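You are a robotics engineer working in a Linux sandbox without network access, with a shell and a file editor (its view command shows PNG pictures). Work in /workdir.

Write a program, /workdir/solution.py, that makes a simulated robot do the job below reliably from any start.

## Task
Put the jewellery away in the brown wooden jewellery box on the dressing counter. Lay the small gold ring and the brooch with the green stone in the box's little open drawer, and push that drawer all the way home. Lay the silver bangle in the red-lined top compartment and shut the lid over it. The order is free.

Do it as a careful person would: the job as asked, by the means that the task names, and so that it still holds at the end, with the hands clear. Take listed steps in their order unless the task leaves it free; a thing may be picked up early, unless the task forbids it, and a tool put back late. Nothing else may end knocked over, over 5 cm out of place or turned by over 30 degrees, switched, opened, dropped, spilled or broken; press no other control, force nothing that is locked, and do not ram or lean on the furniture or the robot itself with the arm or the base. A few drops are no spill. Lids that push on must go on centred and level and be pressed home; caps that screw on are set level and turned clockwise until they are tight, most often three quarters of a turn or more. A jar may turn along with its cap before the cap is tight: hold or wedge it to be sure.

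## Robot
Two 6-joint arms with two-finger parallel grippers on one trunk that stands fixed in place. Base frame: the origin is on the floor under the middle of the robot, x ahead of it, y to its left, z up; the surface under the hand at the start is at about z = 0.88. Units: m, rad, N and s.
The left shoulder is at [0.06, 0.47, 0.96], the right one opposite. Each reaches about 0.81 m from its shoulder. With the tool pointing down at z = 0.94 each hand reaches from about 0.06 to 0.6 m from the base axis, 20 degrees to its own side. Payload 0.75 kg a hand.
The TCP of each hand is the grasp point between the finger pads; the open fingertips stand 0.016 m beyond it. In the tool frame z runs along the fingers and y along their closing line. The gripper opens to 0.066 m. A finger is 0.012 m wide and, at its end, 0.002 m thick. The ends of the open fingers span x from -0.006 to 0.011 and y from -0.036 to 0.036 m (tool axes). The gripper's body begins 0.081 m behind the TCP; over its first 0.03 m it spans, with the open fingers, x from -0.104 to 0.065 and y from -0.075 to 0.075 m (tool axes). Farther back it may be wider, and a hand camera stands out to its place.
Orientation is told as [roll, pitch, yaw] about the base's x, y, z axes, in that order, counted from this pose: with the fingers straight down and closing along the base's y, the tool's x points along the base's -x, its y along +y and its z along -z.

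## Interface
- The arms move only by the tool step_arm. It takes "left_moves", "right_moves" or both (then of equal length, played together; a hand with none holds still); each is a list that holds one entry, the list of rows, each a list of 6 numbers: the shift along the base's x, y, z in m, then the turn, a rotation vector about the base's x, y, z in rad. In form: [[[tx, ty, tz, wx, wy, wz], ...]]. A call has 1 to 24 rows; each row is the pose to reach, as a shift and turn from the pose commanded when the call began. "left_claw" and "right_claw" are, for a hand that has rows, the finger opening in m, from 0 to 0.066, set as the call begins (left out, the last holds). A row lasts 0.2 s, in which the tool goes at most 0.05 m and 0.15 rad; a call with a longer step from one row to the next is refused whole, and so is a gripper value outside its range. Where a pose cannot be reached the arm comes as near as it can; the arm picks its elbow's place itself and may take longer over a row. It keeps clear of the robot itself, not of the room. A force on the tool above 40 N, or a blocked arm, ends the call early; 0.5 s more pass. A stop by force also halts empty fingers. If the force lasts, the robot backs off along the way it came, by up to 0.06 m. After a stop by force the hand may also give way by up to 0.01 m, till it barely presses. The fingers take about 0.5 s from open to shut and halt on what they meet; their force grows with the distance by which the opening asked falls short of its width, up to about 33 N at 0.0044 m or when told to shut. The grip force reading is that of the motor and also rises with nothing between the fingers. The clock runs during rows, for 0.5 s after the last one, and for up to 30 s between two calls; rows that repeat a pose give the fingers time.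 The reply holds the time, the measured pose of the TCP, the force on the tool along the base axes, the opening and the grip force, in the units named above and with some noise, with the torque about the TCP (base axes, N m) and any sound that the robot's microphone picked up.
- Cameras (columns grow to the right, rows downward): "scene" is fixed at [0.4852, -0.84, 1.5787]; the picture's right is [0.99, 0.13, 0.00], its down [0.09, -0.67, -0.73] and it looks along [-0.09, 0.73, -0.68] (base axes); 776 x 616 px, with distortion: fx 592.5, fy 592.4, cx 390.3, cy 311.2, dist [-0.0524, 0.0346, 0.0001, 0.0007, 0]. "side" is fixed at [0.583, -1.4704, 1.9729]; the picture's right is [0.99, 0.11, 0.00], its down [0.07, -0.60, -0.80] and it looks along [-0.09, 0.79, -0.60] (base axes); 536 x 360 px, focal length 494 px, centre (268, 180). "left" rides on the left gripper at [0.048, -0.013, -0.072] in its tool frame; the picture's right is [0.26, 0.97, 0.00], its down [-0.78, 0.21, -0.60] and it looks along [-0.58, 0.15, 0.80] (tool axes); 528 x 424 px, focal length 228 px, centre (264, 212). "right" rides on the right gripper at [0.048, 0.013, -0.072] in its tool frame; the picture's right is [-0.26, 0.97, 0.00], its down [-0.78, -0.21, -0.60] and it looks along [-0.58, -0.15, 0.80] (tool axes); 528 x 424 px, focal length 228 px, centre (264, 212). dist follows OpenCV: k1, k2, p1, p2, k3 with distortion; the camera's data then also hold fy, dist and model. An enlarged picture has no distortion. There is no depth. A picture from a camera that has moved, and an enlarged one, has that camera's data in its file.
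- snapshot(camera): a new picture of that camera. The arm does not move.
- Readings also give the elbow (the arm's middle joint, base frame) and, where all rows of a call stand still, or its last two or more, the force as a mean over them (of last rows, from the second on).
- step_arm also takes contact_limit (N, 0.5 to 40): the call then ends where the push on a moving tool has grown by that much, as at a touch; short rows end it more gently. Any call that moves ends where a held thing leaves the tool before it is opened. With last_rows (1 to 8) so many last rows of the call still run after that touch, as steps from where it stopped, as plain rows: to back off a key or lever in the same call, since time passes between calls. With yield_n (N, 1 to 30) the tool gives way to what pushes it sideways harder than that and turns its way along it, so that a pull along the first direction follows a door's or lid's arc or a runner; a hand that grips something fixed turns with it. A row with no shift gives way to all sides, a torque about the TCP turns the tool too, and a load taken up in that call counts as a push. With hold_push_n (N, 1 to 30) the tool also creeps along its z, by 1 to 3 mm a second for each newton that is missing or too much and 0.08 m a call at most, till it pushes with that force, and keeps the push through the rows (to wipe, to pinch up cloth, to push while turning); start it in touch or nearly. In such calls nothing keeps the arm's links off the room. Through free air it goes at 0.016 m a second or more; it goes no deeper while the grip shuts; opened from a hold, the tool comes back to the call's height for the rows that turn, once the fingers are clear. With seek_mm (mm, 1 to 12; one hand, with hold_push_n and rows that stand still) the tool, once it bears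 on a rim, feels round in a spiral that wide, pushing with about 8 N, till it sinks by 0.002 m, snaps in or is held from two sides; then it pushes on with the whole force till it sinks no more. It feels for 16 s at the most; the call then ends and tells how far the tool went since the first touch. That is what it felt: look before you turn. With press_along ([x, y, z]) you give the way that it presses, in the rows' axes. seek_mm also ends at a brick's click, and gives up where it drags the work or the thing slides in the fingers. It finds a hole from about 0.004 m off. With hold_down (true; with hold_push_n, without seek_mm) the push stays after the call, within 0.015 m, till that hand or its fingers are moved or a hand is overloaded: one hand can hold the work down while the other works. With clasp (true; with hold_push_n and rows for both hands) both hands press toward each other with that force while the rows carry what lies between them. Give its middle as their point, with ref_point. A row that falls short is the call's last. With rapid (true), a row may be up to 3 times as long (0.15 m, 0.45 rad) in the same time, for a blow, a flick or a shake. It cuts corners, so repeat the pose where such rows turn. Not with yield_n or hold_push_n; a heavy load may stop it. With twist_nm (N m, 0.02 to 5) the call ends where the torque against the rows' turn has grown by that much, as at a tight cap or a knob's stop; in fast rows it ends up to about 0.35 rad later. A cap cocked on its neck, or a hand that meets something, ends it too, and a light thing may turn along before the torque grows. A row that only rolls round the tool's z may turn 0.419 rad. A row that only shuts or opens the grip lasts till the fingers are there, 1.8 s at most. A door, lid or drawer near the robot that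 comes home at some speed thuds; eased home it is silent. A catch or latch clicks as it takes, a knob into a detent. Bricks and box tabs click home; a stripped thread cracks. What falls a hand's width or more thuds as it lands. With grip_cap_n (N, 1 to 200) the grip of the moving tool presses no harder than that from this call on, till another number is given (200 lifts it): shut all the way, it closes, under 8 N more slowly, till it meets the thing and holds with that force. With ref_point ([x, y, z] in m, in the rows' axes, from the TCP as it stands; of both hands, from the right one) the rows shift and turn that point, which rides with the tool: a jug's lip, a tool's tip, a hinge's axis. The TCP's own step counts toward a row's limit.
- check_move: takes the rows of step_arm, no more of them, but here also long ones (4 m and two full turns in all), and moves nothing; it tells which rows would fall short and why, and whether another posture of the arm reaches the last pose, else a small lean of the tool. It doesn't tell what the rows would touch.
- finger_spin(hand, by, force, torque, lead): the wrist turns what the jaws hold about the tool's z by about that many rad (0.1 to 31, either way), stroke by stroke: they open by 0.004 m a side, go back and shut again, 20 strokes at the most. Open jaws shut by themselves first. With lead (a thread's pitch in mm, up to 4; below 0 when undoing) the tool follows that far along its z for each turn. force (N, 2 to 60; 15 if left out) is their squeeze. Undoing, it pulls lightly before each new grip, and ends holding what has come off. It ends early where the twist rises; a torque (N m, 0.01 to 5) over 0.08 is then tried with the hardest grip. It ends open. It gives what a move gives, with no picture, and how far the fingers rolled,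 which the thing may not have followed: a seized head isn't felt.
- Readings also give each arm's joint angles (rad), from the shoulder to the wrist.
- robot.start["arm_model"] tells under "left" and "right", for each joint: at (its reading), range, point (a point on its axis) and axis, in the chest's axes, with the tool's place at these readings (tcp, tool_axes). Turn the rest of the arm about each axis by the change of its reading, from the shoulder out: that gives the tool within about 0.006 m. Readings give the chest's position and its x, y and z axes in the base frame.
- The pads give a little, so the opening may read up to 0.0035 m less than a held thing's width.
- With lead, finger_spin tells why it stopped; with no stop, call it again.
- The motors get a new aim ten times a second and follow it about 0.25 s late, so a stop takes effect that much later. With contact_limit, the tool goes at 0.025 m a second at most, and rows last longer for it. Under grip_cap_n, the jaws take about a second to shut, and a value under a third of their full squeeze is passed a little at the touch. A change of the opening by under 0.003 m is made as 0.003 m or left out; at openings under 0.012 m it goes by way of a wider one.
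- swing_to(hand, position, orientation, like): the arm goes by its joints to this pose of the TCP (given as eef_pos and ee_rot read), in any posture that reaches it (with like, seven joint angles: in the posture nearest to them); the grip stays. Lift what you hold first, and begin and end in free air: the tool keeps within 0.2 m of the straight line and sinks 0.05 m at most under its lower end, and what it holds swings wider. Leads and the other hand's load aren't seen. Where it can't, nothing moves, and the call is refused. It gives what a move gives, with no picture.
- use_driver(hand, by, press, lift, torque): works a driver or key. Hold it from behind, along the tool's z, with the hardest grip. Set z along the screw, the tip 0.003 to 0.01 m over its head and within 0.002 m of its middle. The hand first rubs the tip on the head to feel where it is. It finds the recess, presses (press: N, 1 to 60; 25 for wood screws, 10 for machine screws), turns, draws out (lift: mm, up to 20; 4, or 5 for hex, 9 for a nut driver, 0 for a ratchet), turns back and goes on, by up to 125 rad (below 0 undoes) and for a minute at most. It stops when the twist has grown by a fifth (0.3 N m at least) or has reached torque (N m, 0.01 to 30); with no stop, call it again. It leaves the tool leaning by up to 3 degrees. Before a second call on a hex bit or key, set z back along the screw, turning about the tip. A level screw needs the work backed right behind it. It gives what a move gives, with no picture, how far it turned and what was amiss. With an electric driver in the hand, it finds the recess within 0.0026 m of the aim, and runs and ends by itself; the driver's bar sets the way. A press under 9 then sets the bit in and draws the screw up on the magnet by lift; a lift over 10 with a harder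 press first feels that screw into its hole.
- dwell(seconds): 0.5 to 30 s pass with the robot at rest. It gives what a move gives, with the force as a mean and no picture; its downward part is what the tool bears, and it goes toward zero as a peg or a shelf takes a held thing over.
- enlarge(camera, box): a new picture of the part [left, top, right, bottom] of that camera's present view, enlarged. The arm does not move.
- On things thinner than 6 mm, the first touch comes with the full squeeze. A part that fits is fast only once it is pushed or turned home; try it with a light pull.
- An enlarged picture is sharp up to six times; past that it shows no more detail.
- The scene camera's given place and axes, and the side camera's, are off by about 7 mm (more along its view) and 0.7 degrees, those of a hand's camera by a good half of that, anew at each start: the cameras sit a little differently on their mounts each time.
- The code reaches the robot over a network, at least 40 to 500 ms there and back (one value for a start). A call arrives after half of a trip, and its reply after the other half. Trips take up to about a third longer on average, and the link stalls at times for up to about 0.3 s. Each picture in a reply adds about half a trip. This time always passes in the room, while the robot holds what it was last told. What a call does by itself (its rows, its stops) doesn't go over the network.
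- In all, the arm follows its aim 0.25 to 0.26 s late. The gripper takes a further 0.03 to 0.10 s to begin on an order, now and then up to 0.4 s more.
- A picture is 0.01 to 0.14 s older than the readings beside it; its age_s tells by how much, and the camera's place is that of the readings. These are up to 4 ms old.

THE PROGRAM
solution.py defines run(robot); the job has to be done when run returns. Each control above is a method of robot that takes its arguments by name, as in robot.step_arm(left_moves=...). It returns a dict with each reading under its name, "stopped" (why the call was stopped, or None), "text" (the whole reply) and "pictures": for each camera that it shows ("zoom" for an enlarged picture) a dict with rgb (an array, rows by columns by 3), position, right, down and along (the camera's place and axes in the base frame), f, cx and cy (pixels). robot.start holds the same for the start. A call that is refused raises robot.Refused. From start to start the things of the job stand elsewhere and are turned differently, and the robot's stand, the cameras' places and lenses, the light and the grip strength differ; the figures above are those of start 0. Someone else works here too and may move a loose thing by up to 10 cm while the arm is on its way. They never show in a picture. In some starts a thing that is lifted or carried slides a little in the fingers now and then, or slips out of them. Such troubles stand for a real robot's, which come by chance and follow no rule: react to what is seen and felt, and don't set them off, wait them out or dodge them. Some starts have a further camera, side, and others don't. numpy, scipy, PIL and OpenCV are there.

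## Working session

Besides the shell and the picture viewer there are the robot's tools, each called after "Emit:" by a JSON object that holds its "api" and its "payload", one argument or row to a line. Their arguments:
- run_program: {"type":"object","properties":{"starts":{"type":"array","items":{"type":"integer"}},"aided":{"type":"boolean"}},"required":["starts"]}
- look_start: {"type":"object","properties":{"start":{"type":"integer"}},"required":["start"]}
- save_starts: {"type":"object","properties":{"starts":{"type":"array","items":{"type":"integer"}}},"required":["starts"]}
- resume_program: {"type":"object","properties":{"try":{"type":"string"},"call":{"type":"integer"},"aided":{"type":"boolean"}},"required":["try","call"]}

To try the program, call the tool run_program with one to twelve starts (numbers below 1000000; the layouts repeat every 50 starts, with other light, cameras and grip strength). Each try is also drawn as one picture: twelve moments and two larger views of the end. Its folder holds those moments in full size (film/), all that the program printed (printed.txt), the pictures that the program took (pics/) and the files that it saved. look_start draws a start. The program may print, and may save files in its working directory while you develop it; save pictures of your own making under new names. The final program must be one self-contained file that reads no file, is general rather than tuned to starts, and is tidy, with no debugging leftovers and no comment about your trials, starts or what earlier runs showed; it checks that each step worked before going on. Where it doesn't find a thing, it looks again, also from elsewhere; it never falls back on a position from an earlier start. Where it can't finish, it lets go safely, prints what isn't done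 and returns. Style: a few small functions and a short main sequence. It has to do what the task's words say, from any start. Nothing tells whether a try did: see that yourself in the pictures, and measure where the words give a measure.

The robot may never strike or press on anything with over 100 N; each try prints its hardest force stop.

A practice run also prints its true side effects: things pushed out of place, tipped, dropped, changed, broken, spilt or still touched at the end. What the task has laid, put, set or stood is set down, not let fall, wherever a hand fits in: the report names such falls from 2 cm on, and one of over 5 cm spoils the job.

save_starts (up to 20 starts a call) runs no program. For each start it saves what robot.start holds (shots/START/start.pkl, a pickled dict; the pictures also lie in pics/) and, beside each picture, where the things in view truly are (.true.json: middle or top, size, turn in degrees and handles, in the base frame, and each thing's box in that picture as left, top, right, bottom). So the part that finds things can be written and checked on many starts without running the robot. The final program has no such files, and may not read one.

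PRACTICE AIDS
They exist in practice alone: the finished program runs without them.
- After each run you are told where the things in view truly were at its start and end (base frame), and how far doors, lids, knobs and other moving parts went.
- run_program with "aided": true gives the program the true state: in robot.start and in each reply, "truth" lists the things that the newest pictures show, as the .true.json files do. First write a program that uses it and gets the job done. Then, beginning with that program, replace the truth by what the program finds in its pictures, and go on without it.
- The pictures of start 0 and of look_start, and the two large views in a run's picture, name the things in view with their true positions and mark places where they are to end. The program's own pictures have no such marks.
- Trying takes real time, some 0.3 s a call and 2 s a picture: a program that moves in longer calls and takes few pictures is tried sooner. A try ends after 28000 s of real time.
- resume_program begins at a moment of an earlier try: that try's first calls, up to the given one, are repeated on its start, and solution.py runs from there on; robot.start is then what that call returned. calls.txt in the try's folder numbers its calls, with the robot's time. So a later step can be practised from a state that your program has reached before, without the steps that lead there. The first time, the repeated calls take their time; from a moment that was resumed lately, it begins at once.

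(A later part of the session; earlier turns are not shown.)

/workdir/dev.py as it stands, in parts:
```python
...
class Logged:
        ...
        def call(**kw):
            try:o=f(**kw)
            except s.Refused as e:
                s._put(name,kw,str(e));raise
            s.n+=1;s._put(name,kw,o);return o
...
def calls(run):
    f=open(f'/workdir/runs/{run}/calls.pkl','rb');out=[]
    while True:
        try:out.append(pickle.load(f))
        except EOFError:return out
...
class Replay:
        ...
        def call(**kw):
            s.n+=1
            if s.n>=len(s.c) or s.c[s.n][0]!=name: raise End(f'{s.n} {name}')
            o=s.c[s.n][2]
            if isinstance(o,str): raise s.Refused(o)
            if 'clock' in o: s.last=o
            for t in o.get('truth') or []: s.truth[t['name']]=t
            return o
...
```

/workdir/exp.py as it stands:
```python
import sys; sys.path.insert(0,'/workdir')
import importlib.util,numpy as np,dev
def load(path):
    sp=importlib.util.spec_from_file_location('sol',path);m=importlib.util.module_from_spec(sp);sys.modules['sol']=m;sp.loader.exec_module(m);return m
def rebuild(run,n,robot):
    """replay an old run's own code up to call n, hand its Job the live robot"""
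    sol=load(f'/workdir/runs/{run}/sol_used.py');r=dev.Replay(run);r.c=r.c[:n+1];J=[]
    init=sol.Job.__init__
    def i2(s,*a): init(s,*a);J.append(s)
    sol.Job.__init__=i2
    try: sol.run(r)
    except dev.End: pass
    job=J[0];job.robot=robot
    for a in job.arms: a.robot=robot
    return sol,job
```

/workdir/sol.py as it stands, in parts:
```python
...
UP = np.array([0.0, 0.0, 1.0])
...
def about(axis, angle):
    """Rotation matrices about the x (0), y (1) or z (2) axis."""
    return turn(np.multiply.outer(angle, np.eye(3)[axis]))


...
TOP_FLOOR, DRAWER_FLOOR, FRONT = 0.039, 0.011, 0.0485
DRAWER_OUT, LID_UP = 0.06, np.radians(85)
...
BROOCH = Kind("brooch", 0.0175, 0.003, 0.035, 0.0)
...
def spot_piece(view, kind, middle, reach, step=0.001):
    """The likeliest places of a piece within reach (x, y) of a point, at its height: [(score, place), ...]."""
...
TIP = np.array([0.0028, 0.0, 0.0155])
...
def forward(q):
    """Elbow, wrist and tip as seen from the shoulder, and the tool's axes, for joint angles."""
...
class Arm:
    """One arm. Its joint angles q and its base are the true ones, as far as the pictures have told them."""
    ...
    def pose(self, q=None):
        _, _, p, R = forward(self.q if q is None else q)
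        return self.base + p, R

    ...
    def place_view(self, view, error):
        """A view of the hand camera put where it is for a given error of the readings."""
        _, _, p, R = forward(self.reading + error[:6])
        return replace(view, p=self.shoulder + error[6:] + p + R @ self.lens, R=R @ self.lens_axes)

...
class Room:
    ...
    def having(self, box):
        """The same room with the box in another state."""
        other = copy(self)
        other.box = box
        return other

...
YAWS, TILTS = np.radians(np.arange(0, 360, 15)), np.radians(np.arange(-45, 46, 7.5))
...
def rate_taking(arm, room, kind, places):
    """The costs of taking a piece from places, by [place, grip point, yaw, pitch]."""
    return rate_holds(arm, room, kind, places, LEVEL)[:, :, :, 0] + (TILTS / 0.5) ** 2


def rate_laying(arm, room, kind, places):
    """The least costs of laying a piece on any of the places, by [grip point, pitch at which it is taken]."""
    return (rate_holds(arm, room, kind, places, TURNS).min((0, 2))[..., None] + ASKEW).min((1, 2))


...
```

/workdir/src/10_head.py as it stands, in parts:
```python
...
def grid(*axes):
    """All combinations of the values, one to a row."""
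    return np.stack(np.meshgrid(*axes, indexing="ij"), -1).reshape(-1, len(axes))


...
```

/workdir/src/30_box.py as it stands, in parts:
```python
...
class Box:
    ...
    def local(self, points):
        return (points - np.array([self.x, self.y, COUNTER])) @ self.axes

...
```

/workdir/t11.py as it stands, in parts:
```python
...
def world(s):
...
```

```bash
cd /workdir; cat > t18.py <<'E'
import pickle,numpy as np,sys
from sol import *
from dev import calls
np.set_printoptions(suppress=True,linewidth=200,formatter={'float':lambda v:'%5.1f'%v})
A=pickle.load(open('v/lag.pkl','rb'));run=sys.argv[1];c=calls(run)
for n,name,b,q,aims,load in A[run]:
    if not any(int(a)<=n<=int(b_) for a,b_ in zip(sys.argv[2::2],sys.argv[3::2])): continue
    o=c[n][2];F=np.array(o[name+'_contact_force']);T=np.array(o[name+'_torque'])
    el,wr,p,R=forward(q);p=p-R@TIP;ax=about(2,q[0])[:,1]
    tau=np.array([UP@(np.cross(p,F)+T),ax@(np.cross(p,F)+T),ax@(np.cross(p-el,F)+T)])
    print('%3d'%n,name[0],'z %.1f'%(forward(q)[2][2]*1e3+960),'dq',(q-b)[:3]*1e3,'lag',(aims[-1]-q)[:3]*1e3,'tau',tau,'Fz %.1f'%F[2],'lever %.2f'%np.hypot(*p[:2]))
E
python t18.py 007_start7 13 19 24 29 44 52 137 143 153 159 170 175; python t18.py 007_start14 12 19 43 49
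```

```text
 13 r z 900.3 dq [  0.7  11.5  40.9] lag [  4.2   2.9  -8.2] tau [ -0.1  -2.9  -2.4] Fz 6.2 lever 0.51
 15 r z 890.0 dq [  0.6  15.0   8.3] lag [  2.3   5.3  -9.4] tau [  0.0  -3.1  -2.8] Fz 6.4 lever 0.51
 16 r z 883.2 dq [  0.8  13.7   1.1] lag [  1.0  -1.4  -8.9] tau [ -0.8  -1.4   0.9] Fz 3.5 lever 0.51
 17 r z 883.1 dq [ -0.2   0.7  -1.0] lag [  1.1   1.7  -3.5] tau [ -0.5  -3.3  -1.0] Fz 7.5 lever 0.51
 18 r z 883.2 dq [  0.2  -0.9   1.5] lag [  1.0   6.4  -0.7] tau [  0.2  -6.5  -4.9] Fz 13.3 lever 0.51
 19 r z 883.2 dq [  0.0   0.2  -0.4] lag [  1.0   0.2  -7.1] tau [ -0.4  -2.2   1.0] Fz 5.0 lever 0.51
 24 r z 886.3 dq [  3.5  46.2  49.7] lag [  1.5  -7.4  10.9] tau [  0.1  -3.2  -2.8] Fz 6.7 lever 0.50
 25 r z 882.0 dq [ -0.3   2.4  11.7] lag [  1.3  -9.2   8.4] tau [  0.4  -2.3  -2.3] Fz 4.8 lever 0.50
 26 r z 880.5 dq [ -0.0   0.4   5.1] lag [  1.3  -5.6   7.5] tau [  0.7  -4.2  -3.8] Fz 8.6 lever 0.50
 27 r z 880.4 dq [  1.3   0.3   1.8] lag [  0.1  -1.8   9.8] tau [  0.9  -7.4  -7.0] Fz 14.7 lever 0.50
 28 r z 880.4 dq [  0.0  -3.3   6.6] lag [  0.0   5.6   7.2] tau [  0.9  -8.2  -7.5] Fz 16.4 lever 0.50
 29 r z 880.4 dq [  0.3   1.8  -4.2] lag [ -0.2  -5.3 -13.7] tau [ -0.9  -0.1   2.4] Fz 0.7 lever 0.50
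 44 l z 885.5 dq [  3.7   4.0  22.3] lag [  0.1  -4.9   4.0] tau [ -0.2  -2.8  -2.5] Fz 5.7 lever 0.51
 45 l z 881.4 dq [ -0.3   4.0   7.0] lag [ -0.8  -4.9   3.9] tau [  0.5  -3.1  -2.8] Fz 6.3 lever 0.51
 46 l z 880.0 dq [  0.1   0.5   4.0] lag [ -0.9  -2.6   5.4] tau [ -0.3  -6.4  -5.0] Fz 12.5 lever 0.51
 47 l z 879.9 dq [ -0.1   0.4  -0.4] lag [ -0.9  -0.3  11.1] tau [ -0.6  -8.9  -7.5] Fz 17.2 lever 0.51
 48 l z 880.0 dq [ -0.1  -1.7   2.7] lag [ -0.8  -4.2  -2.5] tau [ -0.5  -7.0  -8.9] Fz 12.0 lever 0.51
 50 l z 883.1 dq [ -7.7   7.6 -23.6] lag [ -4.3  -7.7 -10.5] tau [  0.9   2.3   6.6] Fz -2.6 lever 0.52
 51 l z 880.1 dq [ -1.5  -1.4  12.5] lag [ -2.9  -5.4   2.1] tau [ -0.2  -6.6  -6.2] Fz 12.6 lever 0.52
138 r z 893.0 dq [ -1.4   8.6  12.9] lag [ -1.3  -4.6   3.5] tau [  0.4  -3.0  -2.8] Fz 6.9 lever 0.46
139 r z 889.5 dq [  1.6   1.7  10.4] lag [  3.3  -3.3   0.7] tau [ -0.1  -2.7  -2.4] Fz 6.4 lever 0.46
140 r z 886.5 dq [  0.4   4.2   4.3] lag [  2.8  -3.5   1.0] tau [ -0.3  -3.3  -3.1] Fz 7.7 lever 0.46
141 r z 886.3 dq [  0.3   0.5   0.0] lag [  2.6   0.1   5.5] tau [ -0.4  -4.9  -3.6] Fz 11.5 lever 0.46
142 r z 886.3 dq [ -0.1   0.3  -0.2] lag [  2.7   3.9  10.1] tau [ -0.7  -5.9  -3.7] Fz 14.0 lever 0.46
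143 r z 886.4 dq [  0.4  -0.1  -0.4] lag [  2.4  -5.5   0.0] tau [ -0.1  -1.6  -0.6] Fz 2.6 lever 0.46
153 r z 894.7 dq [  4.4  29.1  38.7] lag [  0.5  -5.6   9.0] tau [ -0.1  -2.8  -2.7] Fz 6.1 lever 0.49
154 r z 891.9 dq [  1.0   2.3   6.4] lag [ -0.7  -5.7   6.6] tau [  0.0  -2.9  -2.6] Fz 6.3 lever 0.49
155 r z 887.2 dq [  0.1   8.8   2.3] lag [ -1.6 -10.2   9.4] tau [  0.2  -2.0  -1.7] Fz 4.7 lever 0.49
156 r z 885.2 dq [  0.3   1.3   5.4] lag [ -1.8  -8.0   8.8] tau [ -0.6  -2.5  -2.4] Fz 5.5 lever 0.49
157 r z 884.4 dq [ -0.0   0.6   2.0] lag [ -1.8  -5.0  11.4] tau [ -0.6  -6.0  -5.0] Fz 12.5 lever 0.49
158 r z 884.3 dq [ -0.4  -0.8   2.0] lag [ -1.4  -0.5  13.9] tau [ -0.9  -7.6  -6.6] Fz 15.6 lever 0.49
159 r z 884.3 dq [ -0.1  -0.3   0.5] lag [ -1.3  -7.5   4.3] tau [ -0.3  -6.2  -7.2] Fz 11.0 lever 0.49
171 l z 886.5 dq [  0.2   8.5  12.2] lag [  2.7  -3.0   4.0] tau [ -0.0  -3.3  -2.7] Fz 6.9 lever 0.49
172 l z 881.7 dq [ -0.2   4.1   9.0] lag [  2.6  -5.3   5.2] tau [ -0.0  -3.1  -2.5] Fz 6.6 lever 0.49
173 l z 880.3 dq [  1.1   0.4   3.6] lag [  1.5  -3.0   7.0] tau [ -0.8  -6.0  -5.3] Fz 11.7 lever 0.49
174 l z 880.2 dq [ -0.8   0.8  -0.8] lag [  2.2  -1.0  13.1] tau [ -0.7  -8.6  -7.0] Fz 16.9 lever 0.49
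175 l z 880.3 dq [ -0.3  -3.8   6.0] lag [  2.5 -28.0  -2.4] tau [ -0.4   1.2   1.4] Fz -2.7 lever 0.49
 13 r z 900.6 dq [ -2.0   5.8  48.2] lag [ -5.3  -1.8  -5.3] tau [ -0.0  -1.4  -0.5] Fz 2.5 lever 0.49
 15 r z 891.3 dq [ -0.6  10.3  13.4] lag [  2.6  -0.7  -2.2] tau [ -0.3  -3.1  -3.0] Fz 6.5 lever 0.49
 16 r z 886.9 dq [  3.9   8.6   1.6] lag [  1.3  -4.7   1.1] tau [ -0.5  -2.3  -1.1] Fz 5.6 lever 0.49
 17 r z 886.9 dq [  0.5  -0.2   2.2] lag [  0.8  -0.5   3.4] tau [ -0.1  -5.9  -5.4] Fz 12.1 lever 0.49
 18 r z 886.6 dq [  1.2   0.0   2.3] lag [ -0.4   3.5   5.4] tau [  0.5  -7.4  -6.2] Fz 15.1 lever 0.49
 19 r z 886.8 dq [ -0.5  -0.1  -1.4] lag [  0.1  -4.1  -1.6] tau [  0.0  -1.7   0.2] Fz 3.1 lever 0.49
 43 r z 899.9 dq [ -2.9  22.3  18.1] lag [ -0.8   2.4  -8.3] tau [  0.1  -3.7  -3.5] Fz 7.7 lever 0.49
 45 r z 889.2 dq [ -2.6  12.8   9.5] lag [  2.1   1.8  -6.1] tau [ -0.1  -2.9  -3.0] Fz 6.0 lever 0.49
 46 r z 886.3 dq [  1.7   4.5   3.1] lag [  6.4   1.9  -5.3] tau [ -0.3  -2.5  -0.0] Fz 5.9 lever 0.49
 47 r z 886.2 dq [  0.8  -0.4   1.0] lag [  5.6   5.8  -1.6] tau [ -0.4  -4.3  -1.8] Fz 10.1 lever 0.49
 48 r z 885.8 dq [ -0.7   0.3   1.6] lag [  6.3   9.2   1.4] tau [ -0.7  -9.1  -7.5] Fz 19.2 lever 0.50
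 49 r z 886.0 dq [ -0.6   8.9 -16.9] lag [  6.9  -8.1  -8.5] tau [ -0.7   0.6   4.0] Fz 0.6 lever 0.50
```

```bash
cd /workdir
cat > t19.py <<'E'
import exp,dev,numpy as np,sys,io,contextlib,pickle
np.set_printoptions(precision=1,suppress=True,linewidth=200)
for run in sys.argv[1:]:
    sol=exp.load(f'/workdir/runs/{run}/sol_used.py');r=dev.Replay(run);V=[]
    sb=sol.Arm.see_box;lk=sol.Arm.look
    def look(a): a.v=lk(a);return a.v
    def s2(a,box):
        b=sb(a,box);v=a.place_view(a.v,a.error)
        if a.load: 
            p,R=a.pose();A=R@a.load.axes;vv=sol.replace(v,p=(v.p-p-R@a.load.middle)@A,R=A.T@v.R)
            print(r.n,'held',a.load.kind.name,[(round(s,2),(q*1e3).round(1)) for s,q in sol.spot_piece(vv,a.load.kind,np.zeros(3),(.012,.012))[:2]]);return b
        out=[]
        for k,z,x in((sol.RING,.011,.076),(sol.BROOCH,.011,.076),(sol.BANGLE,.039,0)):
            f=sol.spot_piece(v,k,box.world([x,0,z+k.half]),(.08,.08))
            t=r.truth.get(k.name);out+=[k.name,t['centre'][2] if t else None,[(round(s,2),(box.local(q)[:2]*1e3).round().tolist()) for s,q in f[:2]]]
        print(r.n,*out);return b
    sol.Arm.see_box=s2;sol.Arm.look=look
    try: sol.run(r)
    except (dev.End,Exception) as e: print(e)
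E
python t19.py 007_start7 007_start14 | cut -c1-260
cat > t20.py <<'E'
from t11 import *
for s in range(0,40,3):
    try: arms,room,pieces=world(s)
    except KeyError: continue
    out=[]
    for lid,xs in((LID_UP,[.074,.079]),(0,[.078,.082])):
        rm=room.having(replace(room.box,lid=lid));H=room.box.world(grid(xs,[-.04,-.02,.02,.04],[DRAWER_FLOOR]))
        take=rate_taking(arms[0],room,BROOCH,pieces[BROOCH][None])[0].min(1)
        lay=[rate_laying(a,rm,BROOCH,H) for a in arms]
        out+=[np.array([(take+lay[0]).min(),(lay[1]+(TILTS/.5)**2).min()]).round(1)]
    print(s,*out,flush=True)
E
python t20.py
```

```text
7 ring 0.887 [(0.44, [100.0, 74.0]), (0.33, [115.0, 11.0])] brooch 0.887 [(0.19, [95.0, 92.0]), (0.11, [51.0, 93.0])] bangle 0.888 [(0.24, [26.0, -122.0]), (0.22, [-6.0, -112.0])]
36 ring 0.883 [(0.39, [99.0, -64.0]), (0.3, [44.0, 67.0])] brooch 0.887 [(0.13, [49.0, -62.0]), (0.1, [48.0, -86.0])] bangle 0.888 [(0.3, [85.0, 29.0]), (0.25, [72.0, -98.0])]
57 held ring [(0.72, array([-1.1, -0.6,  0. ]))]
60 held ring [(0.67, array([-1.3, -0.9,  0. ]))]
67 ring 0.894 [(0.61, [78.0, -27.0]), (0.38, [97.0, -68.0])] brooch 0.887 [(0.16, [46.0, -63.0]), (0.16, [47.0, 61.0])] bangle 0.888 [(0.26, [71.0, -99.0]), (0.24, [-98.0, -70.0])]
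119 held brooch [(0.64, array([-0.9,  1.7,  0. ]))]
123 held brooch [(0.5, array([-1.7, -0.6,  0. ]))]
130 ring 0.894 [(0.59, [79.0, -29.0]), (0.38, [98.0, -64.0])] brooch 0.894 [(0.31, [79.0, 20.0]), (0.12, [49.0, -61.0])] bangle 0.888 [(0.25, [87.0, 63.0]), (0.25, [71.0, -99.0])]
181 held bangle [(0.11, array([11.8, 52.4,  0. ])), (0.1, array([29.1, 53.1,  0. ]))]
184 held bangle [(0.09, array([13.7, 53.1,  0. ])), (0.05, array([41.7, 39.9,  0. ]))]
193 ring 0.894 [(0.54, [79.0, -29.0]), (0.44, [98.0, -64.0])] brooch 0.894 [(0.24, [80.0, 20.0]), (0.14, [7.0, 19.0])] bangle 0.923 [(0.45, [-3.0, -2.0]), (0.25, [72.0, -99.0])]
197 ring 0.894 [(0.49, [76.0, -27.0]), (0.38, [108.0, 1.0])] brooch 0.894 [(0.14, [78.0, 18.0]), (0.05, [72.0, 82.0])] bangle 0.923 [(0.06, [99.0, -87.0])]
212 ring 0.894 [(0.39, [13.0, 85.0]), (0.31, [49.0, 9.0])] brooch 0.894 [(0.1, [-11.0, -38.0]), (0.07, [45.0, -89.0])] bangle 0.923 [(0.43, [-6.0, -2.0]), (0.28, [100.0, -5.0])]
Box(x=np.float64(0.31552546186016056), y=np.float64(0.15765874731789678), yaw=np.float64(0.27894413426629544), drawer=np.float64(0.0), lid=np.float64(1.4904749370909036))
224 ring 0.894 [(0.27, [53.0, -7.0]), (0.25, [52.0, 12.0])] brooch 0.894 [] bangle 0.923 [(0.37, [89.0, -29.0]), (0.32, [100.0, 47.0])]
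Box(x=np.float64(0.31552546186016056), y=np.float64(0.15765874731789678), yaw=np.float64(0.27894413426629544), drawer=np.float64(0.0), lid=np.float64(0.0001293466191661216))
7 ring 0.887 [(0.5, [98.0, 63.0]), (0.26, [27.0, 84.0])] brooch 0.887 [(0.11, [48.0, -85.0]), (0.07, [92.0, 82.0])] bangle 0.888 [(0.36, [85.0, -29.0]), (0.29, [107.0, -29.0])]
24 held ring [(0.74, array([ 2.4, -1.1,  0. ]))]
27 held ring [(0.73, array([ 2.3, -0.4,  0. ]))]
38 ring 0.894 [(0.77, [74.0, 18.0]), (0.28, [97.0, 62.0])] brooch 0.887 [(0.09, [50.0, -85.0])] bangle 0.888 [(0.31, [84.0, -39.0]), (0.28, [7.0, 119.0])]
59 held brooch [(0.68, array([1.7, 1.3, 0. ]))]
62 held brooch [(0.57, array([2.1, 2.6, 0. ]))]
69 ring 0.894 [(0.69, [73.0, 18.0]), (0.51, [97.0, 62.0])] brooch 0.894 [(0.4, [78.0, -32.0]), (0.09, [48.0, -85.0])] bangle 0.888 [(0.28, [83.0, -18.0]), (0.25, [70.0, -97.0])]
90 held bangle [(0.1, array([-25.2, -54.1,   0. ])), (0.09, array([ 10.3, -54.1,   0. ]))]
93 held bangle [(0.09, array([-0.3,  2.4,  0. ])), (0.08, array([ 10.3, -54.3,   0. ]))]
100 ring 0.894 [(0.68, [73.0, 18.0]), (0.33, [-25.0, -5.0])] brooch 0.894 [(0.31, [79.0, -32.0]), (0.12, [10.0, -6.0])] bangle 0.923 [(0.46, [1.0, 18.0]), (0.29, [4.0, 119.0])]
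104 ring 0.894 [(0.31, [108.0, 12.0]), (0.26, [55.0, -74.0])] brooch 0.894 [(0.35, [68.0, -30.0]), (0.09, [26.0, -88.0])] bangle 0.923 [(0.24, [16.0, -111.0]), (0.19, [-59.0, -48.0])]
the fingers met nothing
0 [0.3 0.3] [0.4 1.1]
3 [0.5 0.1] [0.7 0.5]
6 [0.1 0.1] [0.3 0.3]
9 [7.8 0.1] [9.2 0.7]
12 [12.8  0.3] [24.1  1.1]
15 [11.7  0.1] [22.4  0.1]
18 [9.7 0.1] [11.1  0.7]
21 [14.   0.2] [18.7  0.7]
24 [0.5 0.2] [0.8 1.6]
27 [4.2 0.1] [7.4 0.8]
30 [18.9  0.3] [28.8  0.8]
33 [0.3 0.1] [0.6 0.5]
36 [19.   0.3] [26.5  0.8]
39 [0.1 0.9] [0.3 1.6]
```

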